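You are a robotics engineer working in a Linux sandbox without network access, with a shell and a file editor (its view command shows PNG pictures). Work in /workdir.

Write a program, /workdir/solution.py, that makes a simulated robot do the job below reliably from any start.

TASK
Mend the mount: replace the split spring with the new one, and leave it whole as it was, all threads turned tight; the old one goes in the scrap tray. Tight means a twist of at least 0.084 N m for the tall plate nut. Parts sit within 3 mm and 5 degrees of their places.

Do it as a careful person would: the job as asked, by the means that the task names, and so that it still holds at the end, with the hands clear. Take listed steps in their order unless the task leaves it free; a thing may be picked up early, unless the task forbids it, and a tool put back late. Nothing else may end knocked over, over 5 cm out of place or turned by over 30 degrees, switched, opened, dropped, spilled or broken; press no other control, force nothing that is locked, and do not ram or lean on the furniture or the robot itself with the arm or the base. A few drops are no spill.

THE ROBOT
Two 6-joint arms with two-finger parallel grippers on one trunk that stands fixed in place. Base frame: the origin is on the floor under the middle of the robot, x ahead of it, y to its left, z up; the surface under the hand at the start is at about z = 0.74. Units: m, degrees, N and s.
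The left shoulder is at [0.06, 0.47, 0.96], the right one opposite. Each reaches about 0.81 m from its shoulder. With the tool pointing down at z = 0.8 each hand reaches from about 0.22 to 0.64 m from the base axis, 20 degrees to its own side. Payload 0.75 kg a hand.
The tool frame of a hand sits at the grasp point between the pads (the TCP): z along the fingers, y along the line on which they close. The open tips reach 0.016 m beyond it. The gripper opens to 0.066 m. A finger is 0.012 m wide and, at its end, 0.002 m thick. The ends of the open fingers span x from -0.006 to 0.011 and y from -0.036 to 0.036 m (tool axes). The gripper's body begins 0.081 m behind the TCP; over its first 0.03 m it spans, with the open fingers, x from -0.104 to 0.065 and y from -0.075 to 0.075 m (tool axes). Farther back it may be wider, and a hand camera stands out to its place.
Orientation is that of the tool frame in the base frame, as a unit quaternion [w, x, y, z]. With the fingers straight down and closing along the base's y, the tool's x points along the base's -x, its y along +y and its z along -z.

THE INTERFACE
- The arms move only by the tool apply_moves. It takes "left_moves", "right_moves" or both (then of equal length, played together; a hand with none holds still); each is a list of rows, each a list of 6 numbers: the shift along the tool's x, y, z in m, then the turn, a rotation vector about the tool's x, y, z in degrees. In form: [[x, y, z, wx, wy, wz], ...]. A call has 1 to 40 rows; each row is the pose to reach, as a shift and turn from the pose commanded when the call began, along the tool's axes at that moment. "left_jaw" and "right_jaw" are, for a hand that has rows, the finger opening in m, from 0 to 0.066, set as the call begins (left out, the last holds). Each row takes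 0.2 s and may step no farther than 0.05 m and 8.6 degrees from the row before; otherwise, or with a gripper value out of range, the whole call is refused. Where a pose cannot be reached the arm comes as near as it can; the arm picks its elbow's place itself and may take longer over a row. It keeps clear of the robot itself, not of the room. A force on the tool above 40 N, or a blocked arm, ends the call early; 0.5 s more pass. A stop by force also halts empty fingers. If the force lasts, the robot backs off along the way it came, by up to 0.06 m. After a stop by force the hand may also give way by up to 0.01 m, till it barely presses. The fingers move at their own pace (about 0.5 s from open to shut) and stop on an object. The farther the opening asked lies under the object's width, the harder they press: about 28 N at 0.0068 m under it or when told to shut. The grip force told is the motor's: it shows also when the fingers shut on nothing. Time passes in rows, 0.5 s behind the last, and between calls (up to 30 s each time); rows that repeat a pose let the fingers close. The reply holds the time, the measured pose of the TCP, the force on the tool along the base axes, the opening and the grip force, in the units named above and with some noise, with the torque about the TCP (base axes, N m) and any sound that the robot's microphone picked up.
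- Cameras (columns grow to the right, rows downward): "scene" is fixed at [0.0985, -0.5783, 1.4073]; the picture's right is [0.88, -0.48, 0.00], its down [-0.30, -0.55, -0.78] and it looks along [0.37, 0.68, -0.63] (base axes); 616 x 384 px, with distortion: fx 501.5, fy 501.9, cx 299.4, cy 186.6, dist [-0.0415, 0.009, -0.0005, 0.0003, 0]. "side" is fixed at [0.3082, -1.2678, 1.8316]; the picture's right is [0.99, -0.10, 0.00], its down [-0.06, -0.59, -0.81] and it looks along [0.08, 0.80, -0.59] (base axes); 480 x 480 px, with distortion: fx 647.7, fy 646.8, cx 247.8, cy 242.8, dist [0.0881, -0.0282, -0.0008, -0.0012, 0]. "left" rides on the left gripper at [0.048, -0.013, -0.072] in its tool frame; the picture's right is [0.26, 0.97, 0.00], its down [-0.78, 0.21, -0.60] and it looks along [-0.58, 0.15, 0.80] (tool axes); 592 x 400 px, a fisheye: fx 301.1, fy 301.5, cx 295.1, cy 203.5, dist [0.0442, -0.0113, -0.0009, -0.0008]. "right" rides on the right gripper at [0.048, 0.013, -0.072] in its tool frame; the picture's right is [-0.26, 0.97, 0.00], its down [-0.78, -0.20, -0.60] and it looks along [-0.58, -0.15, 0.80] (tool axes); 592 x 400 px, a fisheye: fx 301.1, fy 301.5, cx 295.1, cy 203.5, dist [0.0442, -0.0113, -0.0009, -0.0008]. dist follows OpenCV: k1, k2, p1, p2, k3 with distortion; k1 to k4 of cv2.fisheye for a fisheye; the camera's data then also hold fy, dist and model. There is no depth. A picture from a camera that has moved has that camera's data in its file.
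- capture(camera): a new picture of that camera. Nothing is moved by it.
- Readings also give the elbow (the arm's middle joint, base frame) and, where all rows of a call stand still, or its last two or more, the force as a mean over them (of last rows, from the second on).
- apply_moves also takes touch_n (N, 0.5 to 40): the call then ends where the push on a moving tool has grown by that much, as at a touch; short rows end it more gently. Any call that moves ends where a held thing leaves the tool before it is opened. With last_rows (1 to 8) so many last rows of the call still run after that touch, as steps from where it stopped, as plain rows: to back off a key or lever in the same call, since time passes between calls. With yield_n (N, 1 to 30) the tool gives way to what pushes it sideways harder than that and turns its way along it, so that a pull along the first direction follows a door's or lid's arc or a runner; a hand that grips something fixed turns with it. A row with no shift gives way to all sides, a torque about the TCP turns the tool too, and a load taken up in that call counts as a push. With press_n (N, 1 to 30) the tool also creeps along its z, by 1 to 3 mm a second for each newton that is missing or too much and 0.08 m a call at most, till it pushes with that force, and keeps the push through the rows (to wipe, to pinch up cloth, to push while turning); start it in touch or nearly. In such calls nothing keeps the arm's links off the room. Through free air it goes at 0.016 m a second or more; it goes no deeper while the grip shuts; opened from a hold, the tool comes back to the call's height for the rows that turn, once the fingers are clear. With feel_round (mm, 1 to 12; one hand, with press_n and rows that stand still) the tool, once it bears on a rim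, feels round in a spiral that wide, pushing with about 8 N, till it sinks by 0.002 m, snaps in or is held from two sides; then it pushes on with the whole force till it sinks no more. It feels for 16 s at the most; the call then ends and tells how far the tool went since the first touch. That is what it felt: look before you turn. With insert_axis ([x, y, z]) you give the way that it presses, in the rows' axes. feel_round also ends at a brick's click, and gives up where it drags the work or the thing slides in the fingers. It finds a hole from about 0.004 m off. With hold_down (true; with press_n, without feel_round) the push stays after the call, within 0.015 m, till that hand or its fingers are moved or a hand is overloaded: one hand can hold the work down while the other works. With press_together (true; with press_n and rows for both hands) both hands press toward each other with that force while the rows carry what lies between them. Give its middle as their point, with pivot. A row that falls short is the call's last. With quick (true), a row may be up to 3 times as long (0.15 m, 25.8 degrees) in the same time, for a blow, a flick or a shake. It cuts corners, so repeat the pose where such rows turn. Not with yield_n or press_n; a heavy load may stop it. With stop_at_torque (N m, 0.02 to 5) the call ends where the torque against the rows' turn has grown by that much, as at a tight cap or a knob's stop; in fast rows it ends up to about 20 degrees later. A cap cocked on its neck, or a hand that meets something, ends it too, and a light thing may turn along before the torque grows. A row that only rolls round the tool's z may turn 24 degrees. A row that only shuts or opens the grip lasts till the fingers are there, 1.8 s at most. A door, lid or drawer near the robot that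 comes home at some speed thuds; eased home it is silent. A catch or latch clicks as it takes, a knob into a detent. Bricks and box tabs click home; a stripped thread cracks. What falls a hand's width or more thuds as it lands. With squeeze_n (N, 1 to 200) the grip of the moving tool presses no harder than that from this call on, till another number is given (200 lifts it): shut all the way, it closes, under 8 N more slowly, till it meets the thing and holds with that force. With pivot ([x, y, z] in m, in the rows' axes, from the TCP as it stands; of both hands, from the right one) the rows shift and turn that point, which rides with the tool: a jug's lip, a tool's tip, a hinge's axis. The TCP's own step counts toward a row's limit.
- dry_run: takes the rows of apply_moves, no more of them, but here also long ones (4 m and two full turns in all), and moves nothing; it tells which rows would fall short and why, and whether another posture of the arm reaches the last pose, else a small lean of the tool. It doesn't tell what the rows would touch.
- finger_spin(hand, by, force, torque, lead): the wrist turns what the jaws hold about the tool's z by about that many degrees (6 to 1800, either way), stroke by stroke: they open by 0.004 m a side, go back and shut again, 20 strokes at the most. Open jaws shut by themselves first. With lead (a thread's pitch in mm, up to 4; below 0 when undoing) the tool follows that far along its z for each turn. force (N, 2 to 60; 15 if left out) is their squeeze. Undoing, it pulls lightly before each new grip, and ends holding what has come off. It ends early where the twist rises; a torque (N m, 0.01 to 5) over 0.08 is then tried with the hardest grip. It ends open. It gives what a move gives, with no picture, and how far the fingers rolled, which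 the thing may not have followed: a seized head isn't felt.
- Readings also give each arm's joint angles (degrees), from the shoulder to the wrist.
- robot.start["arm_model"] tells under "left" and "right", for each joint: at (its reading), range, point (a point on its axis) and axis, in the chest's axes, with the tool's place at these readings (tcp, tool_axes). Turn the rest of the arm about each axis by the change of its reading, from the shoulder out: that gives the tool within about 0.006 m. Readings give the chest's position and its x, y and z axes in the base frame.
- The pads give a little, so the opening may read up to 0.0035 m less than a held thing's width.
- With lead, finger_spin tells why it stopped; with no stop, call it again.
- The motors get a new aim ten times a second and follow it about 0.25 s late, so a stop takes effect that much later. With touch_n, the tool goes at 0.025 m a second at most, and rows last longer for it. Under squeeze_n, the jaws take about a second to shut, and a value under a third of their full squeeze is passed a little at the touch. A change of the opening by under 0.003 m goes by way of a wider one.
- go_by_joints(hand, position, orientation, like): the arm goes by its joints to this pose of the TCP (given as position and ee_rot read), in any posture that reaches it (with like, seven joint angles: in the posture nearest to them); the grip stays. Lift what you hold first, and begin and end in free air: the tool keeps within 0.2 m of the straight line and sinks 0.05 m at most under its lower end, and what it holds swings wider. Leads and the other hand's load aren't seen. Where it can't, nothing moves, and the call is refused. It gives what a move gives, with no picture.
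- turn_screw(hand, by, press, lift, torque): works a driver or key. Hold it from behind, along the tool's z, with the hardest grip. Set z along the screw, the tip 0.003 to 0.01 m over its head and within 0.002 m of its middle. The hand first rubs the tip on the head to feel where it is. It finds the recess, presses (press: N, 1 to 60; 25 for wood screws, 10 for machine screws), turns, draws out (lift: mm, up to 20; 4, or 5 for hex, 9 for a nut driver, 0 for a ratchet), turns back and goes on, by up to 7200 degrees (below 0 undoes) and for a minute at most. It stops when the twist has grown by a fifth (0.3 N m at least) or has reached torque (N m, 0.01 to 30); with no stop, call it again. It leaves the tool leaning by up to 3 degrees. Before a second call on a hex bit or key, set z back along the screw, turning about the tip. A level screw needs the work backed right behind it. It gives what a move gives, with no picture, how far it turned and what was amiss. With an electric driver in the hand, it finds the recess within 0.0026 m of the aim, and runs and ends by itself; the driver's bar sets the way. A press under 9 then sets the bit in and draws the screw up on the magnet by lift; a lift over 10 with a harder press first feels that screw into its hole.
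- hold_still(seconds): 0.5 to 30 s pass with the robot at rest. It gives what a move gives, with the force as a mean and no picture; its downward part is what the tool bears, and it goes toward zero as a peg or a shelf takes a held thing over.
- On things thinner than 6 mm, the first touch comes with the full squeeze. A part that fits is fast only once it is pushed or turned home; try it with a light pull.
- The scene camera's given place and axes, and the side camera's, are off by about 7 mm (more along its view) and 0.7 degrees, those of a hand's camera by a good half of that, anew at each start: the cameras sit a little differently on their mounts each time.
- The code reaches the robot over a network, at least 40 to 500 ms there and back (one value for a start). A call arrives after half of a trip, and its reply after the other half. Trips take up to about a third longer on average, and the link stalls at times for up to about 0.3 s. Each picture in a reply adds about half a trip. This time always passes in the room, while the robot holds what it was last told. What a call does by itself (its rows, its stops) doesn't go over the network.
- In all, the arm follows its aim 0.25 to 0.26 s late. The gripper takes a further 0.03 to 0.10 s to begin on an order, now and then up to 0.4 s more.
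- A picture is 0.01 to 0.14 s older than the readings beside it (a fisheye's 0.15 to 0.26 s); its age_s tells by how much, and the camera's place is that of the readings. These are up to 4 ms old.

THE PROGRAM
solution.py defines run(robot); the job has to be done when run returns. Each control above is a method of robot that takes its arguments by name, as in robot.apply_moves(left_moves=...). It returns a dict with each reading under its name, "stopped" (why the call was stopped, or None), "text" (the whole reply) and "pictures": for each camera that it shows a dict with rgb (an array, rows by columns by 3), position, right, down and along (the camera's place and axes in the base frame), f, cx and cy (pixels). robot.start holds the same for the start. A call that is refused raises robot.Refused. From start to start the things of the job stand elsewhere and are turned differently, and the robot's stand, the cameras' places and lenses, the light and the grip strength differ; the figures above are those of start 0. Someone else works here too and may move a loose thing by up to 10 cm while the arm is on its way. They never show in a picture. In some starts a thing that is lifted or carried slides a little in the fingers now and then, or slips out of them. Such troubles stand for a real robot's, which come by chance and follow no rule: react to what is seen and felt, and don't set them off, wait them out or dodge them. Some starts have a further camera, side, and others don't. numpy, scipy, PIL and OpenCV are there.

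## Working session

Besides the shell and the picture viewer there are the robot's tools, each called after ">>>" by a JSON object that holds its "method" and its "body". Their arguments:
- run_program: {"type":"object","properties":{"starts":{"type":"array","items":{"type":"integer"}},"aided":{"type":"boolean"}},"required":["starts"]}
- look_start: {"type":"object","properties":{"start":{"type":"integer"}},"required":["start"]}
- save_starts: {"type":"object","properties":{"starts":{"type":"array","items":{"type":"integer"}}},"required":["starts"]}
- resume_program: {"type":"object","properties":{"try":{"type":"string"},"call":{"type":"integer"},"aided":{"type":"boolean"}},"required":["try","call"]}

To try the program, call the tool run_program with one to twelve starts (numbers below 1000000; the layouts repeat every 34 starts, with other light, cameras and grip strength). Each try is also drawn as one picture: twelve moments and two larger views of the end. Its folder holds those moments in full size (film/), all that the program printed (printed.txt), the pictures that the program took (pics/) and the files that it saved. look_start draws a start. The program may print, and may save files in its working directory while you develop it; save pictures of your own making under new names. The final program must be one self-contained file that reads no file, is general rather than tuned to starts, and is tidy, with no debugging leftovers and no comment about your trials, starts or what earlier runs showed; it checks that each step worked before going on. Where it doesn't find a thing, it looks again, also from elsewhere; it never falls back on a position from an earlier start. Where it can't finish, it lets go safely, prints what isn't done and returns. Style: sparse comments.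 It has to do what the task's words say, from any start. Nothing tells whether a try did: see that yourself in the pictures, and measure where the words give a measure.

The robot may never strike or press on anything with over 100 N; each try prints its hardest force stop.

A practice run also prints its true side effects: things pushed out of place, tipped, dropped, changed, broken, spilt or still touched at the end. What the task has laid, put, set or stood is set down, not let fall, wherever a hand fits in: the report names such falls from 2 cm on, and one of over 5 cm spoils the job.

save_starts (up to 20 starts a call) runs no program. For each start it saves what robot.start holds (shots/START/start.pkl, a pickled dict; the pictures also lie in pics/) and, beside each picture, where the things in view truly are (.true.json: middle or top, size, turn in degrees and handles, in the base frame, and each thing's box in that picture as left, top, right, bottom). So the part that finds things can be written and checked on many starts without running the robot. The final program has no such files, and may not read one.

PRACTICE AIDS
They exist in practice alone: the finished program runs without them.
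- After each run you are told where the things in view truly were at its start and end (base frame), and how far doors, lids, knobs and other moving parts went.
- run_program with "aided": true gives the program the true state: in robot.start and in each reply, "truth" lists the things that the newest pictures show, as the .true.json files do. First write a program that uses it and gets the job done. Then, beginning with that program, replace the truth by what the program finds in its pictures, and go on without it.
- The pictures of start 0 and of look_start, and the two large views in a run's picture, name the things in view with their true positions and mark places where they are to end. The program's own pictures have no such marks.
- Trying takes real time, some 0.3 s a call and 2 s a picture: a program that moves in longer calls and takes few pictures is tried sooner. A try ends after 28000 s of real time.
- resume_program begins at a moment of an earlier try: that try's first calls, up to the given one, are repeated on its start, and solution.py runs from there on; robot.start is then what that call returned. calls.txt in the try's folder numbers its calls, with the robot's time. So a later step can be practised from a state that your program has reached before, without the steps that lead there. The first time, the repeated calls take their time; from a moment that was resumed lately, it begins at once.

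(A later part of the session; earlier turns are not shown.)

```bash
cd /workdir && cat src/a_geometry.py src/b_model.py src/d_arm.py
```

```text
"""Replace the split spring of the rocker mount.

Lengths are in mm and angles in degrees; poses are 4 x 4 matrices. The world frame is that
of the mount: origin on the board under the middle of the spring, y along the spring, z up.
"""
from itertools import islice

import cv2
import numpy as np
from scipy.spatial.transform import Rotation

UP = np.array([0.0, 0.0, 1.0])
DOWN = np.diag([-1.0, 1.0, -1.0])


class Trouble(Exception):
    """A step could not be done."""


class Dropped(Trouble):
    """The part in hand has left the fingers."""


# ---------------------------------------------------------------- geometry

def rot(vector):
    return Rotation.from_rotvec(np.asarray(vector, float), degrees=True).as_matrix()


def rotvec(matrix):
    return Rotation.from_matrix(matrix).as_rotvec(degrees=True)


def pose(position=(0, 0, 0), rotation=np.eye(3)):
    T = np.eye(4)
    T[:3, :3], T[:3, 3] = rotation, position
    return T


def flat(x, y, z, yaw=0.0):
    return pose((x, y, z), rot(UP * yaw))


def inv(T):
    return pose(-T[:3, :3].T @ T[:3, 3], T[:3, :3].T)


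def carry(T, points):
    return np.asarray(points, float) @ T[:3, :3].T + T[:3, 3]


def nudged(T, step):
    """T shifted by step[:3] and turned about its own origin by step[3:], in the outer axes."""
    step = np.asarray(step, float)
    return pose(T[:3, 3] + step[:3], rot(step[3:]) @ T[:3, :3])


def raised(T, height):
    return pose(T[:3, 3] + UP * height, T[:3, :3])


def at_height(T, z):
    return raised(T, z - T[2, 3])


def levelled(T, z):
    return flat(T[0, 3], T[1, 3], z, yaw_of(T))


def gap(A, B):
    """The step that nudges A onto B."""
    return np.r_[B[:3, 3] - A[:3, 3], rotvec(B[:3, :3] @ A[:3, :3].T)]


def yaw_of(T):
    return np.degrees(np.arctan2(T[1, 0], T[0, 0]))


def wrap(angle, period=360.0):
    return (angle + period / 2) % period - period / 2


def norm(v):
    return np.linalg.norm(v, axis=-1)


# ---------------------------------------------------------------- what the things look like

COLOURS = dict(green=(112, 146, 122), wood=(186, 146, 98), rail=(88, 70, 68), steel=(135, 137, 140),
               brass=(140, 118, 45), black=(38, 38, 46), red=(190, 45, 35), bore=(58, 50, 16), hole=(56, 62, 58))
TABLE, TRAY_FLOOR, REST_TOP, BASE_TOP, RAIL_TOP, STUD_TOP = -11.0, 4.0, 9.0, 16.6, 46.0, 66.0
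SHEET, NUT_HEIGHT, PITCH = 6.0, 11.0, 1.25
STUDS = [(x, y) for y in (-46.0, 46.0) for x in (-20.0, 20.0)]


def shades(rgb):
    """Brightness and two colour contrasts, on a log scale so that the light matters little."""
    r, g, b = np.moveaxis(np.log(np.asarray(rgb, np.float32) + 15), -1, 0)
    return np.stack([(r + g + b) * 0.117, (r - g) * 1.8, ((r + g) / 2 - b) * 1.1], -1)


def box(half_x, half_y, x=0.0, y=0.0):
    return np.array([[-1, -1], [1, -1], [1, 1], [-1, 1]]) * [half_x, half_y] + np.array([x, y], float)


def polygon(sides, radius, x=0.0, y=0.0):
    a = np.arange(sides) * 2 * np.pi / sides
    return np.c_[np.cos(a), np.sin(a)] * radius + [x, y]


class Prism:
    """An upright convex prism, with points sampled along its (rounded) edges."""

    def __init__(self, stuff, outline, bottom, top, rounding=0.0, spacing=3.0):
        self.stuff, self.shade, self.rounding = stuff, shades(COLOURS[stuff]), rounding
        side = np.roll(outline, -1, 0) - outline
        out = np.c_[side[:, 1], -side[:, 0]] / norm(side)[:, None]
        self.faces = np.vstack([np.c_[out, np.zeros(len(out))], UP, -UP])
        self.offsets = np.r_[(out * outline).sum(1), top, -bottom]
        mitre = out + np.roll(out, 1, 0)
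        corners = outline - rounding * mitre / (mitre * out).sum(1)[:, None]
        levels = (top - rounding, bottom) if top - bottom > 1 else (top,)
        edges = [(np.r_[a, z], np.r_[b, z]) for z in levels for a, b in zip(corners, np.roll(corners, -1, 0))]
        edges += [(np.r_[a, levels[0]], np.r_[a, levels[-1]]) for a in corners if len(corners) <= 6 and len(levels) > 1]
        points, tangents = [], []
        for a, b in edges:
            n = max(1, int(norm(b - a) / spacing))
            points.append(a + (b - a) * (np.arange(n)[:, None] + 0.5) / n)
            tangents.append(np.tile((b - a) / norm(b - a), (n, 1)))
        self.points, self.tangents = np.vstack(points), np.vstack(tangents)

    def hit(self, origin, rays):
        """The distance along each ray to the prism; infinite where it misses."""
        slope = rays @ self.faces.T
        t = (self.offsets - self.faces @ origin) / np.where(abs(slope) < 1e-9, 1e-9, slope)
        enter, leave = np.where(slope < 0, t, 0).max(1), np.where(slope >= 0, t, np.inf).min(1)
        return np.where((enter < leave) & (enter > 0), enter, np.inf)

    def top_over(self, points):
        """The prism's height at these points; minus infinity beside it."""
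        inside = (points @ self.faces[:-2].T < self.offsets[:-2]).all(-1)
        return np.where(inside, self.offsets[-2], -np.inf)


class Body:
    """A rigid thing. Its origin is the middle of its underside; a gripper closes along its y."""

    def __init__(self, name, prisms, place=np.eye(4), size=None, period=180.0):
        self.name, self.prisms, self.stuff, self.pose = name, prisms, prisms[0].stuff, place
        self.size, self.period = np.array(size, float), period

    def footprint(self, margins=(0, 0)):
        """A grid of points over its underside, widened by the margins."""
        x, y = np.meshgrid(*[np.linspace(-half, half, int(half / 3) + 2) for half in self.size[:2] / 2 + margins])
        return np.c_[x.ravel(), y.ravel(), np.zeros(x.size)]


def make_mount():
    prisms = [Prism('wood', box(84.5, 109.3), 0, BASE_TOP),
              Prism('rail', box(79.8, 15.8, 0, -46), BASE_TOP, RAIL_TOP, 1.0),
              Prism('rail', box(61.8, 12.8, 0, 46), BASE_TOP, RAIL_TOP, 1.0),
              Prism('rail', box(17.7, 17, 0, 75), BASE_TOP, 36.4, 1.0)]
    prisms += [Prism('steel', polygon(6, 5.4, s * x, y), RAIL_TOP, RAIL_TOP + 4, 0, 2)
               for x, y in ((68, -46), (53, 46)) for s in (-1, 1)]
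    prisms += [Prism('steel', polygon(12, 4, x, y), RAIL_TOP, STUD_TOP - 1) for x, y in STUDS]
    return Body('mount', prisms, size=(170, 220, BASE_TOP), period=360.0)


def make_board():
    prisms = [Prism('green', box(170, 370, 15, 0), TABLE, 0, 0, 1e3),
              Prism('steel', box(240, 450, 50, 0), TABLE - 20, TABLE, 0, 1e3)]
    prisms += [Prism('wood', box(3.5, 44.5, x, -240), 0, REST_TOP, 0, 1e3) for x in (-29, -1, 81, 109)]
    return Body('board', prisms)


def make_sheet(name, stuff, length, width, place):
    # The sides of bright steel mirror what is around them, so only its top has an outline.
    prisms = [Prism(stuff, box(length / 2, width / 2), SHEET - 0.1 if stuff == 'steel' else 0, SHEET, 0, 2.5)]
    if name == 'plate':
        prisms += [Prism('hole', polygon(24, 4.9, x), SHEET, SHEET + 0.05) for x in (-20, 20)]
    return Body(name, prisms, place, (length, width, SHEET))


def make_nut(place):
    prisms = [Prism('brass', polygon(6, 7.5), 0, NUT_HEIGHT, 0.3, 1.2),
              Prism('bore', polygon(20, 4.2), NUT_HEIGHT, NUT_HEIGHT + 0.05)]
    return Body('nut', prisms, place, (15, 13, NUT_HEIGHT), 60.0)


def make_tray(place):
    prisms = [Prism('red', box(70, 80), 0, TRAY_FLOOR, 0, 1e3)]
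    for s in (-1, 1):
        prisms += [Prism('red', wall, 6, 28, 1) for wall in (box(3, 82, 72 * s, 0), box(72, 3, 0, 82 * s))]
    return Body('tray', prisms, place, (150, 170, 28))


# A finger in the tool frame, with y counted outward from its pad: convex pieces and sharp edges.
FINGER_PIECES = [
    [(-2.5, 0, 16.3), (8.6, 0, 16.3), (8.6, 2.4, 16.3), (-2.5, 2.4, 16.3),
     (19.5, 0, -39), (19.5, 25, -39), (-22, 5, -39), (-22, 25, -39)],
    [(19.5, 0, -39), (23, 20, -41), (23, 120, -41), (-40, 10, -70), (-40, 120, -70), (-20, 5, -36), (-20, 120, -36),
     (24, 0, -62), (26, 120, -62)]]
FINGER_EDGES = [((8.85, 3.15, 14), (14.61, 14.8, -14), 24), ((-2.07, 0.35, 14), (-17.99, 4.74, -30), 30),
                ((4.5, 0.22, 16.24), (-2.5, 0.22, 15.94), 10)]
TIP = 16.1


# ---------------------------------------------------------------- one arm

JOINTS = [0, 1, 3, 4, 5, 6]
PLAY = np.array([0.33, 1.7, 0.5, 0.3, 0.3, 0.3])      # what a joint's command gains before it overcomes friction
JITTER = np.array([0.03, 0.05, 0.1, 0.1, 0.1, 0.1])
SAG = np.array([0.0, 1.2, 0.5, 0.0, 0.0, 0.0])
STRETCH = 620.0                                        # shoulder to wrist: no target may lie farther


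class Arm:
    """Moves a hand to poses in the world, allowing for friction and for the errors of its readings."""

    def __init__(self, robot, side):
        self.robot, self.side = robot, side
        model, chest = robot.start['arm_model'][side], np.array(robot.start['chest position'])
        self.zero = np.array(model['at'])[JOINTS]
        self.points = (np.array(model['point'])[JOINTS] + chest) * 1e3
        self.axes = np.array(model['axis'])[JOINTS]
        self.axes /= norm(self.axes)[:, None]
        self.first = pose((np.array(model['tcp']) + chest) * 1e3,
                          Rotation.from_matrix(np.transpose(model['tool_axes'])).as_matrix())
        self.signs = np.r_[np.ones(5), np.sign(self.axes[5] @ self.first[:3, 2])]
        self.axes, self.zero = self.axes * self.signs[:, None], self.zero * self.signs
        self.hand_length = norm(self.first[:3, 3] - self.points[4])
        self.note(robot.start)
        self.command, self.taken = self.q - SAG, PLAY / 2
        self.eye, self.held, self.grip = None, None, None
        self.pairs, self.heading, self.anchor = [], np.eye(3), (np.eye(4), np.eye(4))

    def forward(self, q):
        """The tool's pose by the readings at these joint angles, and its rates per degree."""
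        T, points, axes = np.eye(4), [], []
        for point, axis, angle in zip(self.points, self.axes, q - self.zero):
            points.append(carry(T, point))
            axes.append(T[:3, :3] @ axis)
            R = rot(axis * angle)
            T = T @ pose(point - R @ point, R)
        T = T @ self.first
        return T, np.hstack([np.radians(np.cross(axes, T[:3, 3] - points)), axes]).T

    def solve(self, target, q):
        weight = np.array([1, 1, 1, 0.7, 0.7, 0.7])
        for _ in range(20):
            T, J = self.forward(q)
            A, error = J * weight[:, None], gap(T, target) * weight
            step = np.linalg.solve(A.T @ A + 1e-4 * np.eye(6), A.T @ error)
            if q[2] + step[2] < 16:
                step = np.linalg.lstsq(A * [1, 1, 0, 1, 1, 1], error, rcond=None)[0]
                step[2] = 16 - q[2]
            q = q + step * min(1.0, 15 / (abs(step).max() + 1e-9))
            if abs(step).max() < 0.005:
                break
        return q

    def note(self, reply):
        """Take in the readings of a reply."""
        self.reply = reply
        w, x, y, z = reply[self.side + '_ee_rot']
        self.reading = pose(np.array(reply[self.side + '_position']) * 1e3, Rotation.from_quat([x, y, z, w]).as_matrix())
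        self.opening = reply[self.side + '_gripper_width'] * 1e3
        self.bearing = reply[self.side + '_force'][2]
        q = np.array(reply[self.side + '_joint angles'])[JOINTS] * self.signs
        T, J = self.forward(q)
        weight = 1 / np.array([0.1, 0.1, 0.1, 0.06, 0.06, 0.06])
        A = J * weight[:, None]
        self.q = q + np.linalg.solve(A.T @ A + np.eye(6) / 0.05 ** 2, A.T @ (gap(T, self.reading) * weight))

    def to_world(self, T):
        read, seen = self.anchor
        return pose(seen[:3, 3] + self.heading @ (T[:3, 3] - read[:3, 3]), seen[:3, :3] @ read[:3, :3].T @ T[:3, :3])

    def to_reading(self, T):
        read, seen = self.anchor
        return pose(read[:3, 3] + self.heading.T @ (T[:3, 3] - seen[:3, 3]), read[:3, :3] @ seen[:3, :3].T @ T[:3, :3])

    @property
    def tool(self):
        return self.to_world(self.reading)

    @property
    def shoulder(self):
        return self.to_world(pose(self.points[1]))[:2, 3]

    def seen_at(self, tool, by_mount=True):
        """Tie the readings to the pose that a picture has shown."""
        self.anchor = (self.reading, tool)
        if by_mount and all(norm(tool[:2, 3] - b) > 30 for _, b in self.pairs):
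            self.pairs.append((self.reading[:2, 3], tool[:2, 3]))
        if self.pairs:
            read, seen = (np.array(side) @ [1, 1j] for side in zip(*self.pairs))
            turn = np.vdot(read - read.mean(), seen - seen.mean())
            turn += 3000 * np.exp(1j * np.radians(yaw_of(tool @ inv(self.reading))))
            self.heading = rot(UP * np.degrees(np.angle(turn)))

    def shift_world(self, T):
        self.anchor, self.heading, self.pairs = (self.anchor[0], T @ self.anchor[1]), T[:3, :3] @ self.heading, []

    def stretch(self, tool):
        """How far the wrist would be from the shoulder."""
        return norm(carry(self.to_reading(tool), (0, 0, -self.hand_length)) - self.points[1])

    def rows_between(self, a, b):
        """The commands that lead from a to b in steps that a row may take."""
        way = gap(self.forward(a)[0], self.forward(b)[0])
        n = max(norm(way[:3]) / 47, norm(way[3:]) / (8.2 if (a != b)[:5].any() else 23.5))
        return np.linspace(a, b, int(n) + 2)[1:]

    def send(self, commands, jaw=None, **options):
        """Play joint commands, a row each. Returns why the arm stopped, if it did."""
        if jaw is not None:
            options[self.side + '_jaw'] = jaw / 1e3
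        commands = [c for a, b in zip([self.command, *commands], commands) for c in self.rows_between(a, b)]
        for k in range(0, len(commands), 40):
            origin = inv(self.forward(self.command)[0])
            steps = [origin @ self.forward(c)[0] for c in commands[k:k + 40]]
            rows = [np.r_[T[:3, 3] / 1e3, rotvec(T[:3, :3])].tolist() for T in steps]
            self.note(self.robot.apply_moves(**{self.side + '_moves': rows}, **options))
            for c in commands[k:k + 40]:
                self.command, self.taken = c, np.clip(self.taken + c - self.command, 0, PLAY)
            stopped = self.reply['stopped']
            if 'out of reach' in self.reply['text']:
                stopped = 'out of reach'
            if stopped:
                if 'measured' in stopped or stopped == 'out of reach':
                    self.command = self.q
                else:
                    self.command = min(commands, key=lambda c: norm(c + SAG - self.q))
                    self.command = np.r_[self.command[:5], self.q[5]]
                self.taken = np.clip(self.command - self.q + SAG + PLAY / 2, 0, PLAY)
            if self.held and jaw is None and self.opening < self.held.size[1] - 4:
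                raise Dropped(f'the {self.held.name} slipped out of the fingers')
            if stopped:
                return stopped

    def relax(self):
        """Take the strain out of the joints."""
        self.send([self.q - SAG] * 2)
        self.taken = PLAY / 2

    def move(self, target, pace=25.0, **options):
        """Go to the target along a straight line, by pace mm a row."""
        if self.stretch(target) > STRETCH:
            raise Trouble(f'the {self.side} hand cannot reach that far')
        start, q, taken, commands = self.tool, self.q, self.taken, []
        base = self.command - self.q - self.taken
        turn = self.roll_for(target) - q[5]
        if abs(turn) < 90:
            turn = 0.0
        way = gap(start, target @ flat(0, 0, 0, -turn))
        n = int(max(norm(way[:3]) / pace, (norm(way[3:]) + abs(turn)) / 6)) + 1
        for k in range(1, n + 1):
            aim = self.solve(self.to_reading(nudged(start, way * k / n) @ flat(0, 0, 0, turn * k / n)), q)
            q, taken = aim, np.clip(taken + 6 * (aim - q), 0, PLAY)
            commands.append(base + q + taken)
        return self.send(commands, **options)

    def trim(self, target, **options):
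        """One small step to the target, by those joints that will follow it most surely."""
        weight = np.array([1, 1, 0.6, 0.3, 0.3, 0.5])
        A = self.forward(self.q)[1] * weight[:, None]
        error = gap(self.reading, self.to_reading(target)) * weight
        choices = []
        for used in np.ndindex(*[2] * 6):
            step = np.linalg.lstsq(A * used, error, rcond=None)[0] * used
            play = np.where(step > 0, PLAY - self.taken, -self.taken) * used
            doubt = norm(A.T) * (JITTER * used + 0.25 * abs(play) + 0.05 * abs(step))
            choices.append((norm(A @ step - error) ** 2 + norm(doubt) ** 2, step, play))
        _, step, play = min(choices, key=lambda c: c[0])
        n = int(max(norm(error[:3]) / 4, norm(step) / 5)) + 1
        before, taken = self.q, self.taken
        stopped = self.send([self.command + 0.9 * play + step * (k + 1) / n for k in range(n)], **options)
        went = self.q - before
        self.taken = np.where(abs(went) > 0.08, (went > 0) * PLAY, np.clip(taken + 0.9 * play + step, 0, PLAY))
        return stopped

    def settle(self, target, across=0.7, height=1.3, tries=6):
        """Trim till the tool lies that near to the target."""
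        for _ in range(tries):
            error = gap(self.tool, target)
            if norm(error[:2]) < across and abs(error[2]) < height and norm(error[3:]) < 3:
                return True
            self.trim(target)
        return False

    def touch_down(self, target, lowest=10.0):
        """Go down to the target, and on till the tool bears on something. False if it never does."""
        free = min(self.bearing, 3.0)
        self.move(target, pace=3)
        while self.bearing < free + 5 and not self.reply['stopped']:
            if self.tool[2, 3] < target[2, 3] - lowest:
                return False
            self.move(at_height(target, self.tool[2, 3] - 3), pace=3)
        return True

    def roll_for(self, target):
        """The last joint's angle at this pose."""
        turn = yaw_of(inv(self.tool) @ target)
        return wrap(self.solve(self.to_reading(target), self.q + np.eye(6)[5] * turn)[5])

    def resync(self):
        """Make the commanded pose known again; the hand must be in free air."""
        T = self.forward(self.command)[0]
        x, y, z, w = Rotation.from_matrix(T[:3, :3]).as_quat()
        self.note(self.robot.go_by_joints(hand=self.side, position=(T[:3, 3] / 1e3).tolist(), orientation=[w, x, y, z],
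                                          like=self.reply[self.side + '_joint angles']))
        self.taken = np.clip(self.command - self.q + SAG + PLAY / 2, 0, PLAY)

    def roll(self, angle, pace=23.0, **options):
        """Set the fingers, then turn the last joint alone; clockwise from above is positive."""
        n = int(np.ceil(abs(angle) / pace))
        return self.send([self.command + np.eye(6)[5] * a for a in np.linspace(0, angle, n + 1)], **options)

    def jaws(self, opening, rows=1, **options):
        self.send([self.command] * rows, jaw=opening, **options)

    def view(self):
        picture = self.robot.capture(camera=self.side)['pictures'][self.side]
        return View(picture, self.tool, self.eye, self.opening)
```

```bash
cd /workdir && cat src/c_vision.py
```

```text
# ---------------------------------------------------------------- seeing

def sample(image, uv, border=cv2.BORDER_REPLICATE):
    uv = np.asarray(uv, np.float32)
    return cv2.remap(image, uv[..., 0], uv[..., 1], cv2.INTER_LINEAR, borderMode=border)


def profiles(image, uv, normals, steps):
    """The image across each edge point, averaged a little along the edge."""
    along = np.c_[-normals[:, 1], normals[:, 0]]
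    line = uv[:, None] + steps[None, :, None] * normals[:, None]
    return sum(sample(image, line + k * along[:, None]) for k in (-1.5, -0.5, 0.5, 1.5)) / 4


def summit(values, steps):
    """Where each row peaks, between samples, and how high (0 for a peak at the row's end)."""
    best = values.argmax(1)
    j, rows = best.clip(1, len(steps) - 2), np.arange(len(best))
    a, b, c = values[rows, j - 1], values[rows, j], values[rows, j + 1]
    part = np.clip(0.5 * (a - c) / np.minimum(a - 2 * b + c, -1e-6), -1, 1)
    return steps[j] + (steps[1] - steps[0]) * part, np.where(best == j, b, 0)


class View:
    """A hand camera's picture. tool is the hand's pose in the world, eye the camera's in the hand."""

    def __init__(self, picture, tool, eye, opening):
        self.rgb = picture['rgb'].astype(np.float32)
        self.shades = shades(cv2.GaussianBlur(self.rgb, (0, 0), 0.6))
        self.focal, self.centre = np.array([picture['f'], picture['fy']]), np.array([picture['cx'], picture['cy']])
        self.lens = np.r_[picture['dist'][::-1], 1.0]
        self.tool, self.eye, self.opening = tool, eye, opening
        self.clear = self.unhidden()

    def place(self, tool, arm):
        """Take the picture as made from this pose of the arm's hand."""
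        self.tool = tool
        if arm.held:
            arm.held.pose = tool @ arm.grip

    def pixels(self, q):
        r = np.hypot(q[..., 0], q[..., 1]) + 1e-9
        angle = np.arctan2(r, q[..., 2])
        return q[..., :2] * (angle * np.polyval(self.lens, angle ** 2) / r)[..., None] * self.focal + self.centre

    def project(self, points):
        return self.pixels(carry(inv(self.tool @ self.eye), points))

    def rays(self, uv):
        xy = (uv - self.centre) / self.focal
        angle = d = norm(xy) + 1e-9
        for _ in range(6):
            angle = d / np.polyval(self.lens, angle ** 2)
        return np.c_[xy * (np.sin(angle) / d)[:, None], np.cos(angle)] @ (self.tool @ self.eye)[:3, :3].T

    def unhidden(self):
        """1 where the picture shows the scene, 0 on the fingers and at its rim."""
        clear = np.zeros(self.rgb.shape[:2], np.uint8)
        cv2.circle(clear, tuple(int(c) for c in self.centre), 330, 1, -1)
        clear[[0, -1]] = clear[:, [0, -1]] = 0
        part = np.linspace(0, 1, 12)[None, :, None]
        for side in (-1, 1):
            for piece in FINGER_PIECES:
                q = carry(inv(self.eye), (np.array(piece) + [0, self.opening / 2, 0]) * [1, side, 1])
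                hull = cv2.convexHull((q[:, :2] / np.maximum(q[:, 2:], 0.5)).astype(np.float32))[:, 0]
                hull = np.c_[hull, np.ones(len(hull))]
                hull /= norm(hull)[:, None]
                rim = (hull[:, None] * (1 - part) + np.roll(hull, -1, 0)[:, None] * part).reshape(-1, 3)
                cv2.fillPoly(clear, [self.pixels(rim).round().astype(np.int32)], 0)
        return cv2.erode(clear, np.ones((7, 7), np.uint8)).astype(np.float32)

    def hide(self, body):
        points = body.footprint((2, 2))
        uv = self.project(carry(body.pose, np.vstack([points, points + UP * body.size[2]])))
        cv2.fillConvexPoly(self.clear, cv2.convexHull(uv.round().astype(np.int32)), 0)

    def balance(self, bodies):
        """Take the camera's tint out, by the colour of the first body."""
        uv = np.mgrid[:self.rgb.shape[1]:8, :self.rgb.shape[0]:8].reshape(2, -1).T
        uv = uv[self.shows(uv) & (self.cast(bodies, uv)[0] == 0)]
        if len(uv) > 50:
            self.shades[..., 1:] -= (np.median(self.shades[uv[:, 1], uv[:, 0]], 0) - bodies[0].prisms[0].shade)[1:]

    def shows(self, uv):
        return sample(self.clear, uv[None], cv2.BORDER_CONSTANT)[0] > 0.99

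    def cast(self, bodies, uv):
        """The number of the prism that each pixel shows (-1 for none) and its distance."""
        origin, rays = (self.tool @ self.eye)[:3, 3], self.rays(uv)
        depth = np.array([prism.hit(carry(inv(b.pose), origin), rays @ b.pose[:3, :3])
                          for b in bodies for prism in b.prisms])
        return np.where(np.isfinite(depth.min(0)), depth.argmin(0), -1), depth.min(0)

    def outline(self, bodies, wanted):
        """The points of the wanted bodies' edges that show against another material."""
        prisms = [(b, prism) for b in bodies for prism in b.prisms]
        own = np.concatenate([np.full(len(p.points), k) for k, (b, p) in enumerate(prisms) if b in wanted])
        points = np.vstack([carry(b.pose, p.points) for b, p in prisms if b in wanted])
        tangents = np.vstack([p.tangents @ b.pose[:3, :3].T for b, p in prisms if b in wanted])
        uv = self.project(points)
        along = (self.project(points + 0.1 * tangents) - uv) * 10
        distance = norm(points - (self.tool @ self.eye)[:3, 3])
        keep = self.shows(uv) & (norm(along) * distance > 0.3 * self.focal[0])
        own, points, uv, along, distance = (a[keep] for a in (own, points, uv, along, distance))
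        normals = np.c_[along[:, 1], -along[:, 0]] / norm(along)[:, None]
        rounding = np.array([p.rounding for _, p in prisms])[own]
        bulge = rounding * self.focal[0] / distance
        aside = (bulge + 1.8)[:, None] * normals
        seen, depth = self.cast(bodies, np.vstack([uv + aside, uv - aside, uv]))
        ahead, behind, _ = seen.reshape(3, -1)
        flip = ahead == own
        normals[flip] *= -1
        inner, outer = np.where(flip, ahead, behind), np.where(flip, behind, ahead)
        shade = np.array([p.shade for _, p in prisms])
        contrast = shade[outer] - shade[own]
        keep = (inner == own) & (outer >= 0) & (norm(contrast) > 0.1)
        keep &= depth.reshape(3, -1)[2] > distance - 2.5 * rounding - 3
        owner = np.array([bodies.index(b) for b, _ in prisms])[own]
        return [a[keep] for a in (owner, points, uv + bulge[:, None] * normals, normals, contrast)]

    def edge_offsets(self, uv, normals, contrast, reach):
        """How far along its normal each edge truly lies, and how much that counts.

        The edge is picked by colour, and placed by brightness where that shows a sharp step.
        """
        steps = np.arange(-reach - 1.5, reach + 1.51, 0.5)
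        line = profiles(self.shades, uv, normals, steps)
        unit = contrast / (norm(contrast) * np.minimum(norm(contrast), 0.5))[:, None]
        rough, match = summit(((line[:, 6:] - line[:, :-6]) * unit[:, None]).sum(-1), steps[3:-3])
        steps = np.arange(-2.25, 2.3, 0.25)
        line = profiles(self.rgb, uv + rough[:, None] * normals, normals, steps)
        fine, sharp = summit(norm(line[:, 6:] - line[:, :-6]), steps[3:-3])
        offsets = rough + fine * (sharp > 6)
        found = (match > 0.25) & self.shows(uv + offsets[:, None] * normals)
        return offsets, found * np.where(sharp > 6, 1.0, min(1.0, (reach / 10) ** 2))

    def fit(self, bodies, slack, tool_slack=None, held=None, reaches=(12, 8, 5, 3, 3)):
        """Move the tool and the bodies till their edges lie on the picture's.

        slack gives, for each body whose edges count, how far it may shift and turn in its own
        axes (None: it is fixed). Returns each body's count of matched and of visible points.
        """
        movers = [b for b in slack if slack[b] is not None]
        spread = np.concatenate([tool_slack or [1e-4] * 6] + [slack[b] for b in movers])
        moved = np.zeros(len(spread))
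        for reach in reaches:
            owner, points, uv, normals, contrast = self.outline(bodies, slack)
            if not len(uv):
                return {b: (0, 0) for b in slack}
            offsets, found = self.edge_offsets(uv, normals, contrast, reach)
            plain = self.project(points)
            slope = np.stack([((self.project(points + 0.1 * e) - plain) * normals).sum(1) * 10 for e in np.eye(3)], 1)

            def rates(T):
                local = slope @ T[:3, :3]
                return np.c_[local, np.radians(np.cross(carry(inv(T), points), local))]

            A = np.hstack([-rates(self.tool)] + [rates(b.pose) * (owner == bodies.index(b))[:, None] for b in movers])
            step = np.zeros(len(spread))
            for scale in np.geomspace(reach / 2, reach / 6, 8):
                weight = found / (1 + ((offsets - A @ step) / scale) ** 2) / (2 * scale) ** 2
                step = np.linalg.solve(A.T @ (A * weight[:, None]) + np.diag(spread ** -2.0),
                                       A.T @ (weight * offsets) - moved / spread ** 2)
            moved += step
            grip = inv(self.tool) @ held.pose if held else None
            self.tool = self.tool @ pose(step[:3], rot(step[3:6]))
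            if held:
                held.pose = self.tool @ grip
            for b, s in zip(movers, step[6:].reshape(-1, 6)):
                b.pose = b.pose @ pose(s[:3], rot(s[3:]))
        matched = (found > 0) & (abs(offsets - A @ step) < 1.5)
        return {b: (int(matched[owner == bodies.index(b)].sum()), int((owner == bodies.index(b)).sum())) for b in slack}

    def likely_places(self, body, middle, radius, level, on_green=False):
        """Where a patch of the body's colour and outline lies on that level, the best first.

        Metal glares, so on the green board any other colour counts.
        """
        length, width, height = body.size
        nearest = norm(cv2.GaussianBlur(self.shades, (0, 0), 0.8)[:, :, None] - shades(list(COLOURS.values())[:-2])).argmin(2)
        alike = np.array([stuff != 'green' if on_green else stuff == body.stuff for stuff in COLOURS])[nearest]
        cell = max(1.5, width / 24)
        axis = np.arange(-radius - length, radius + length, cell)
        x, y = np.meshgrid(axis + middle[0], axis + middle[1])
        uv = self.project(np.stack([x, y, np.full_like(x, level + 0.7 * height)], -1))
        known = sample(self.clear, uv, cv2.BORDER_CONSTANT)
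        alike = sample(alike.astype(np.float32), uv) * known
        n = int(0.8 * length / cell + 0.4 * width / cell) + 4
        u, v = np.meshgrid(np.arange(-n, n + 1) * cell, np.arange(-n, n + 1) * cell)
        yaws = np.arange(0, 180, 4.0 if width > 100 else 7.5) if body.period > 60 else [0.0]
        scores = []
        for a in np.radians(yaws):
            beyond = np.maximum(abs(u * np.cos(a) + v * np.sin(a)) - length / 2,
                                abs(v * np.cos(a) - u * np.sin(a)) - width / 2)
            shares = []
            for region in (beyond < 0, (beyond > cell) & (beyond < 5 * cell)):
                kernel = (region / region.sum()).astype(np.float32)
                shares.append(cv2.filter2D(alike, -1, kernel) / np.maximum(cv2.filter2D(known, -1, kernel), 0.6))
            scores.append(shares[0] - shares[1])
        best, turn = np.max(scores, 0), np.argmax(scores, 0)
        best[np.hypot(x - middle[0], y - middle[1]) > radius] = 0
        while best.max() > 0.2:
            k = np.unravel_index(best.argmax(), best.shape)
            yield flat(x[k], y[k], level, yaws[turn[k]])
            best[np.hypot(x - x[k], y - y[k]) < 0.6 * width] = 0


def find_eye(picture, side):
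    """The camera's pose in the tool frame, from the edges of the wide open fingers."""
    s = 1 if side == 'right' else -1
    axes = np.array([[-0.2563 * s, 0.9666, 0], [-0.7759, -0.2055 * s, -0.5964], [-0.5765, -0.1531 * s, 0.8026]]).T
    nominal = pose((48.25, 12.87 * s, -72.8), Rotation.from_matrix(axes).as_matrix())
    view = View(picture, np.eye(4), nominal, 66.0)
    points, tangents, inside = [], [], []
    for mirror in np.array([[1, -1, 1], [1, 1, 1]]):
        for a, b, n in FINGER_EDGES:
            points.append((np.linspace(a, b, n) + [0, 33, 0]) * mirror)
            tangents.append(np.tile(np.subtract(b, a) * mirror * 0.01, (n, 1)))
            inside.append(np.tile(np.array([3, 34, -2]) * mirror, (n, 1)))
    points, tangents, inside = np.vstack(points), np.vstack(tangents), np.vstack(inside)
    uv = view.project(points)
    normals = (view.project(points + tangents) - uv)[:, ::-1] * [1, -1]
    normals *= (np.sign(((uv - view.project(inside)) * normals).sum(1)) / norm(normals))[:, None]
    grey = view.rgb.mean(2)
    soft = np.log(cv2.GaussianBlur(grey, (0, 0), 1.5) + 20)
    shifts = np.mgrid[-11:12, -11:12, -13:14].reshape(3, -1).T
    trial = view.project(points[None] - shifts[:, None])
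    rise = sample(cv2.Sobel(soft, -1, 1, 0), trial) * normals[:, 0] + sample(cv2.Sobel(soft, -1, 0, 1), trial) * normals[:, 1]
    x = np.r_[shifts[rise.clip(-1, 1.5).mean(1).argmax()], 0.0, 0.0, 0.0]

    def across(x):
        view.eye = nudged(nominal, x)
        return (view.project(points) * normals).sum(1)

    prior = np.array([4, 4, 4, 0.3, 0.3, 0.3]) ** -2.0
    for reach in (5, 5, 3, 2, 2, 2):
        A = np.stack([across(x + 0.01 * e) - across(x) for e in np.eye(6)], 1) / 0.01
        uv = view.project(points)
        steps = np.arange(-reach - 1.5, reach + 1.51, 0.5)
        line = profiles(np.log(grey + 20), uv, normals, steps)
        rough, contrast = summit(line[:, 6:] - line[:, :-6], steps[3:-3])
        steps = np.arange(-2.25, 2.3, 0.25)
        line = profiles(grey, uv + rough[:, None] * normals, normals, steps)
        fine, sharp = summit(line[:, 6:] - line[:, :-6], steps[3:-3])
        weight = ((contrast > 0.2) & (sharp > 6)) / (1 + ((rough + fine) * 5 / reach) ** 2) / 0.3 ** 2
        x += np.linalg.solve(A.T @ (A * weight[:, None]) + np.diag(prior), A.T @ (weight * (rough + fine)) - prior * x)
    return nudged(nominal, x)
```

```bash
cd /workdir && sed -n 1,330p src/e_job.py
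```

```text
# ---------------------------------------------------------------- the job

# How far a part may lie from where it is expected, along and about its own axes.
ON_STUD = [1e-3, 1e-3, 0.7, 1e-3, 1e-3, 10]
ON_STUDS = [0.7, 0.7, 0.1, 1e-3, 1e-3, 1]
LOOSE = [3, 3, 1e-3, 1e-3, 1e-3, 6]
NUT_IN_HAND = [2, 0.3, 1e-3, 1e-3, 1e-3, 0.5]
SHEET_IN_HAND = [3, 0.4, 1.5, 0.5, 3, 0.7]

REACH = 576.0                  # the stretch up to which an arm moves finely
CRUISE = 118.0                 # the height of the TCP on its way
SEAT = RAIL_TOP + 2 * SHEET    # where a tight nut stands
THREAD = 2160.0                # the turn from a tight nut to a free one
ROLL_END = 166.0
TIGHT = 2.0                    # the wrist trails its command by this much at about 0.2 N m
LEVELS = (0.0, REST_TOP, TABLE, TRAY_FLOOR, BASE_TOP, RAIL_TOP, RAIL_TOP + SHEET, SEAT, STUD_TOP)


def good(score, least, share=0.4):
    return score[0] >= least and score[0] >= share * score[1]


def nut_height(turned):
    """Where a nut stands that is turned so far from tight."""
    return SEAT + PITCH * np.clip(turned, 0, THREAD) / 360


def grasp(body, turn, lean=0.0):
    """The tool's pose in the frame of a body that it grips. A lean lifts the camera's side."""
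    tips, middle = dict(nut=(4, 1), plate=(0.5, 3)).get(body.name, (-1.5, 3))
    return flat(0, 0, tips, turn) @ pose(rotation=rot((0, lean, 0)) @ DOWN) @ pose((-middle, 0, -TIP))


def clearance(body):
    return min(66.0, body.size[1] + 10)


class Job:
    def __init__(self, robot):
        self.robot = robot
        self.left, self.right = self.arms = Arm(robot, 'left'), Arm(robot, 'right')
        self.board, self.mount = make_board(), make_mount()
        self.old = make_sheet('split spring', 'steel', 123, 58, flat(0, 0, RAIL_TOP, 90))
        self.new = make_sheet('new spring', 'black', 123, 58, flat(95, -240, REST_TOP, 90))
        self.tray = make_tray(flat(-25, 250, 0))
        self.plates = [make_sheet('plate', 'steel', 58, 24, flat(0, y, RAIL_TOP + SHEET)) for y in (-46, 46)]
        self.nuts = [make_nut(flat(x, y, SEAT)) for x, y in STUDS]
        self.parts = {self.new: LOOSE, self.tray: LOOSE, self.old: ON_STUDS,
                      **dict.fromkeys(self.plates, ON_STUDS), **dict.fromkeys(self.nuts, ON_STUD)}

    @property
    def bodies(self):
        return [self.board, self.mount, *self.parts]

    def other(self, arm):
        return self.left if arm is self.right else self.right

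    def ground(self, points, without):
        """The height of whatever lies at these points."""
        tops = [b.pose[2, 3] + prism.top_over(carry(inv(b.pose), points))
                for b in self.bodies if b is not without for prism in b.prisms]
        return np.maximum(np.max(tops, 0), TABLE)

    # ---- looking

    def find_mount(self, arm, view):
        """Look for the mount anywhere on the table, and tie the arm's readings to it."""
        fits = []
        for place in islice(view.likely_places(self.mount, (450, 0), 320, 750.0), 3):
            for turn in (0, 180):
                view.tool = inv(place @ flat(0, 0, 0, turn)) @ arm.reading
                fixed = [self.mount] + [b for b in self.parts if self.parts[b] in (ON_STUD, ON_STUDS)]
                score = view.fit([self.board] + fixed, dict.fromkeys(fixed), [40, 40, 40, 8, 8, 8], None,
                                 (16, 14, 10, 6, 4, 3, 3))
                if good(score[self.mount], 150, 0.58):
                    fits.append((score[self.mount][0], view.tool))
        if fits:
            arm.pairs = []
            arm.seen_at(max(fits, key=lambda f: f[0])[1])
        return bool(fits)

    def survey(self, arm):
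        """Look for the mount from several places high over the table."""
        for x, y in ((330, 90), (280, 40), (330, 160), (380, 60)):
            self.make_way(arm)
            arm.move(arm.to_world(pose((x, np.copysign(y, arm.points[1, 1]), 980), DOWN)))
            if self.find_mount(arm, arm.view()):
                return
        raise Trouble('the mount was not found')

    def get_bearings(self):
        found = {}
        for arm in self.arms:
            picture = self.robot.start['pictures'][arm.side]
            arm.eye = find_eye(picture, arm.side)
            found[arm] = self.find_mount(arm, View(picture, arm.reading, arm.eye, arm.opening))
            arm.resync()
        for arm in self.arms:
            if not found[arm]:
                self.survey(arm)

    def mount_moved(self, back, arms):
        """Carry what has stayed behind into the mount's new frame."""
        for body in [self.board] + [b for b in self.parts if self.parts[b] is LOOSE]:
            body.pose = back @ body.pose
        for arm in arms:
            arm.shift_world(back)

    def relocate(self, arm):
        """Find the mount anew."""
        before = pose(arm.to_reading(np.eye(4))[:3, 3], arm.heading.T)
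        self.survey(arm)
        back = levelled(inv(pose(arm.to_reading(np.eye(4))[:3, 3], arm.heading.T)) @ before, 0)
        if norm(gap(np.eye(4), back) * [1, 1, 0, 0, 0, 3]) > 25:
            self.mount_moved(back, [self.other(arm)])

    def look(self, arm, subject=None):
        """Take a picture, and correct the arm's pose and that of the parts in view.

        Returns the view and the bodies that showed where they were expected.
        """
        view = arm.view()
        marks, trials = {self.mount: None, subject or self.mount: None}, []
        for slack, reaches in ((5, (12, 8, 5, 3)), (12, (40, 28, 20, 14, 8, 5, 3))):
            view.place(arm.tool, arm)
            score = view.fit(self.bodies, marks, [slack, slack, 5, 1.5, 1.5, 2], arm.held, reaches)
            trials.append((sum(matched for matched, _ in score.values()), view.tool))
        view.place(trials[1][1] if trials[1][0] > 1.15 * trials[0][0] + 15 else arm.tool, arm)
        before = {b: b.pose for b in self.parts if b is not arm.held}
        slack = {self.mount: None, **{b: self.parts[b] for b in before}}
        score = view.fit(self.bodies, slack, [5, 5, 3, 1.5, 1.5, 1.5], arm.held)
        seen = [b for b in before if good(score[b], 15)]
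        if good(score[self.mount], 60):
            seen.append(self.mount)
        if self.mount in seen or (subject in seen and score[subject][0] >= 40):
            arm.seen_at(view.tool, self.mount in seen)
        else:
            seen = []
        for body in before:
            if body not in seen:
                body.pose = before[body]
        view.place(arm.tool, arm)
        if arm.held and self.check_grip(arm, view):
            seen.append(arm.held)
        return view, seen

    def check_grip(self, arm, view):
        """Find how the held part lies in the fingers."""
        body, fits = arm.held, []
        steps = [(x, 0) for x in (0, -3, 3, -6, 6)]
        if body.name != 'nut':
            steps += [(x, tilt) for tilt in (-8, 8, -16, 16, -26, 26) for x in (0, -6, 6)]
        for x, tilt in steps:
            body.pose = view.tool @ nudged(arm.grip, (x, 0, 0, 0, tilt, 0))
            score = view.fit(self.bodies, {body: self.parts[body]}, reaches=(7, 5, 3))[body]
            if good(score, 6):
                fits.append((score[0] - 0.3 * score[1] - abs(x) - abs(tilt) / 2, inv(view.tool) @ body.pose))
            if good(score, 40, 0.7):
                break
        if fits:
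            arm.grip = max(fits, key=lambda f: f[0])[1]
        body.pose = view.tool @ arm.grip
        return bool(fits)

    def identify(self, view, body, radius):
        """Look in a picture for a part that lies on anything within that distance of its last place."""
        def borne(place):
            points = body.footprint((-2, -2))
            below = self.ground(carry(place, points), body) - place[2, 3]
            rests = points[abs(below) < 3]
            return len(rests) and norm(rests.mean(0)) < body.size[1] / 5 and (below > 3).mean() < 0.2

        def try_out(places, least, share):
            for place in islice(filter(borne, places), 6):
                body.pose = place @ flat(0, 0, 0, body.period * round(wrap(yaw_of(before) - yaw_of(place)) / body.period))
                score = view.fit(self.bodies, {body: [6, 6, 1e-3, 1e-3, 1e-3, 20]})[body]
                if good(score, least, share):
                    fits.append((score[0] ** 2 / score[1], body.pose))

        before, fits = body.pose, []
        levels = (0.0,) if body is self.tray else LEVELS
        try_out([at_height(before, level) for level in levels], 15, 0.4)
        view.balance(self.bodies)
        for other in self.parts:
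            if other is not body and (other.stuff == body.stuff or other in (arm.held for arm in self.arms)):
                view.hide(other)
        for level in levels:
            on_green = level in (0, REST_TOP) and body is not self.tray
            try_out(view.likely_places(body, before[:2, 3], radius, level, on_green), 35 if body.name == 'nut' else 60, 0.55)
        body.pose = max(fits, key=lambda f: f[0])[1] if fits else before
        return bool(fits)

    def search(self, body):
        """Look for a part from several sides with a free hand, near its last place first."""
        place = flat(*body.pose[:2, 3], 0)
        arm = min((a for a in self.arms if not a.held), key=lambda a: a.stretch(place @ grasp(body, 0)))
        way = place[:2, 3] - arm.shoulder
        for back, swing, height, radius in ((50, 0, 160, 140), (70, 50, 170, 140), (70, -50, 170, 140),
                                            (100, 0, 260, 450), (60, 70, 260, 450), (60, -70, 260, 450)):
            over = place @ flat(0, 0, height, np.degrees(np.arctan2(way[1], way[0])) + swing) @ pose((-back, 0, 0), DOWN)
            over[0, 3] = max(over[0, 3], -170)
            while arm.stretch(over) > REACH:
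                over[:2, 3] += 0.02 * (arm.shoulder - over[:2, 3])
            self.make_way(arm)
            arm.move(over, jaw=66)
            if self.identify(self.look(arm)[0], body, radius):
                return
        raise Trouble(f'the {body.name} was not found')

    def spot(self, arm, body):
        """See to it that a part's place is known. False if the arm had to go and search."""
        view, seen = self.look(arm, body)
        if self.parts[body] is not LOOSE:
            if self.mount in seen:
                return True
            self.relocate(arm)
        elif body in seen or self.identify(view, body, 130):
            return True
        else:
            self.search(body)
        return False

    # ---- moving

    def rise(self, arm):
        if arm.tool[2, 3] < CRUISE - 12:
            arm.move(at_height(arm.tool, CRUISE), pace=15)

    def rest(self, arm):
        home = arm.to_world(pose((260, np.copysign(270, arm.points[1, 1]), 1010), DOWN))
        if norm(arm.tool[:3, 3] - home[:3, 3]) > 40:
            self.rise(arm)
            arm.move(home)

    def make_way(self, arm):
        self.rest(self.other(arm))
        self.rise(arm)

    def travel(self, arm, target, **options):
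        """Go to the cruising height over the target."""
        self.make_way(arm)
        arm.move(at_height(target, CRUISE), **options)

    def crowded(self, body, place):
        """Whether anything stands where open fingers need room round a body at that place."""
        funnel = carry(place, np.vstack([body.footprint((6 + 0.2 * h, 12 + 0.4 * h)) + UP * h for h in (1, 9, 15, 26)]))
        return (self.ground(funnel, body) > funnel[:, 2]).any()

    def effort(self, arm, body, place, hold):
        """How awkward a grasp is: far out, at the end of the wrist's roll, facing away from the mount, or cramped."""
        tool = place @ hold
        facing = tool[:2, 0] @ tool[:2, 3] / (norm(tool[:2, 3]) + 30)
        excess = max(0.0, arm.stretch(tool) - REACH)
        cramped = body.name == 'nut' and self.crowded(body, flat(*place[:3, 3], yaw_of(tool)))
        return 3 * excess - 3 * facing + (excess < 30 and 100 * (abs(arm.roll_for(tool)) > 150)) + 60 * cramped

    def placing(self, arm, body, place, hold):
        """The effort of putting the body there, and its pose; a nut may face any way."""
        places = [place @ flat(0, 0, 0, turn) for turn in range(0, 360, 60 if body.name == 'nut' else 360)]
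        return min(((self.effort(arm, body, p, hold), p) for p in places), key=lambda c: c[0])

    def plan(self, body, goal, arms):
        """The arm and the grasp with which the body is best taken to the goal."""
        def cost(arm, turn, lean):
            hold = grasp(body, turn, lean)
            return lean + self.effort(arm, body, body.pose, hold) + min(self.placing(arm, body, goal, hold)[0], 70)

        leans = (0,) if body.name == 'nut' else range(0, 31, 3)
        choices = [(arm, turn, lean) for arm in arms for turn in np.arange(0, 360, body.period) for lean in leans]
        arm, turn, lean = min(choices, key=lambda c: cost(*c))
        return arm, grasp(body, turn, lean)

    def reach_for(self, arm, body, hold):
        """Bring the open fingers round a part. Fails where it has moved."""
        expected = body.pose
        self.travel(arm, body.pose @ hold, jaw=66)
        for height in (24, 0):
            if not self.spot(arm, body) or norm(gap(expected, body.pose)) > 25:
                return False
            target = body.pose @ hold
            if height:
                arm.move(raised(target, height), pace=15, jaw=clearance(body))
        arm.move(raised(target, 13), pace=5)
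        arm.settle(raised(target, 13), 1.8, 4)
        beside = carry(body.pose, [(0, side * (body.size[1] / 2 + 4), 0) for side in (-1, 1)])
        if self.parts[body] is ON_STUD or self.ground(beside, body).max() < body.pose[2, 3] - 2:
            arm.move(target, pace=4)
            arm.settle(target, 1.5, 2)
            return True

        def tips_below(tool):
            return body.pose[2, 3] - carry(tool, (-2.5, 0, TIP))[2]

        touched = arm.touch_down(raised(target, tips_below(target) + 1.5))
        if touched and abs(tips_below(arm.tool)) < 5:
            arm.relax()
            arm.seen_at(raised(arm.tool, tips_below(arm.tool)), False)
            return True
        return False

    def take_over(self, arm, body):
        """Note a part as held; the fingers have drawn it into their middle."""
        grip = inv(arm.tool) @ body.pose
        across = min((rot(UP * a) @ [0, 1, 0] for a in np.arange(0, 360, body.period)), key=lambda v: -(grip[:3, :3] @ v)[1])
        turn = np.degrees(np.arctan2(-across[0], across[1])) if body.name == 'nut' else 0.0
        R = grip[:3, :3] @ rot(UP * turn)
        R = Rotation.align_vectors([[0, np.sign(R[1, 1]), 0]], [R[:, 1]])[0].as_matrix() @ R
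        arm.held, arm.grip = body, pose(grip[:3, 3] * [1, 0, 1], R)
        self.parts[body] = NUT_IN_HAND if body.name == 'nut' else SHEET_IN_HAND

    def let_go(self, arm, slack, level):
        body = arm.held
        arm.relax()
        body.pose = levelled(arm.tool @ arm.grip, level)
        arm.held, self.parts[body] = None, slack
        arm.jaws(clearance(body), 2)
        arm.move(raised(arm.tool, 30), pace=8)

    def pick(self, body, goal, arms=None):
        """Grip a part so that it can be taken to the goal. Returns the arm."""
        for _ in range(8):
            arm, hold = self.plan(body, goal, arms or self.arms)
            if self.reach_for(arm, body, hold):
                arm.jaws(0, 3)
                if -2.5 < arm.opening - body.size[1] < 0.2:
                    self.take_over(arm, body)
                    return arm
                arm.jaws(clearance(body), 2)
        raise Trouble(f'the {body.name} could not be gripped')
```

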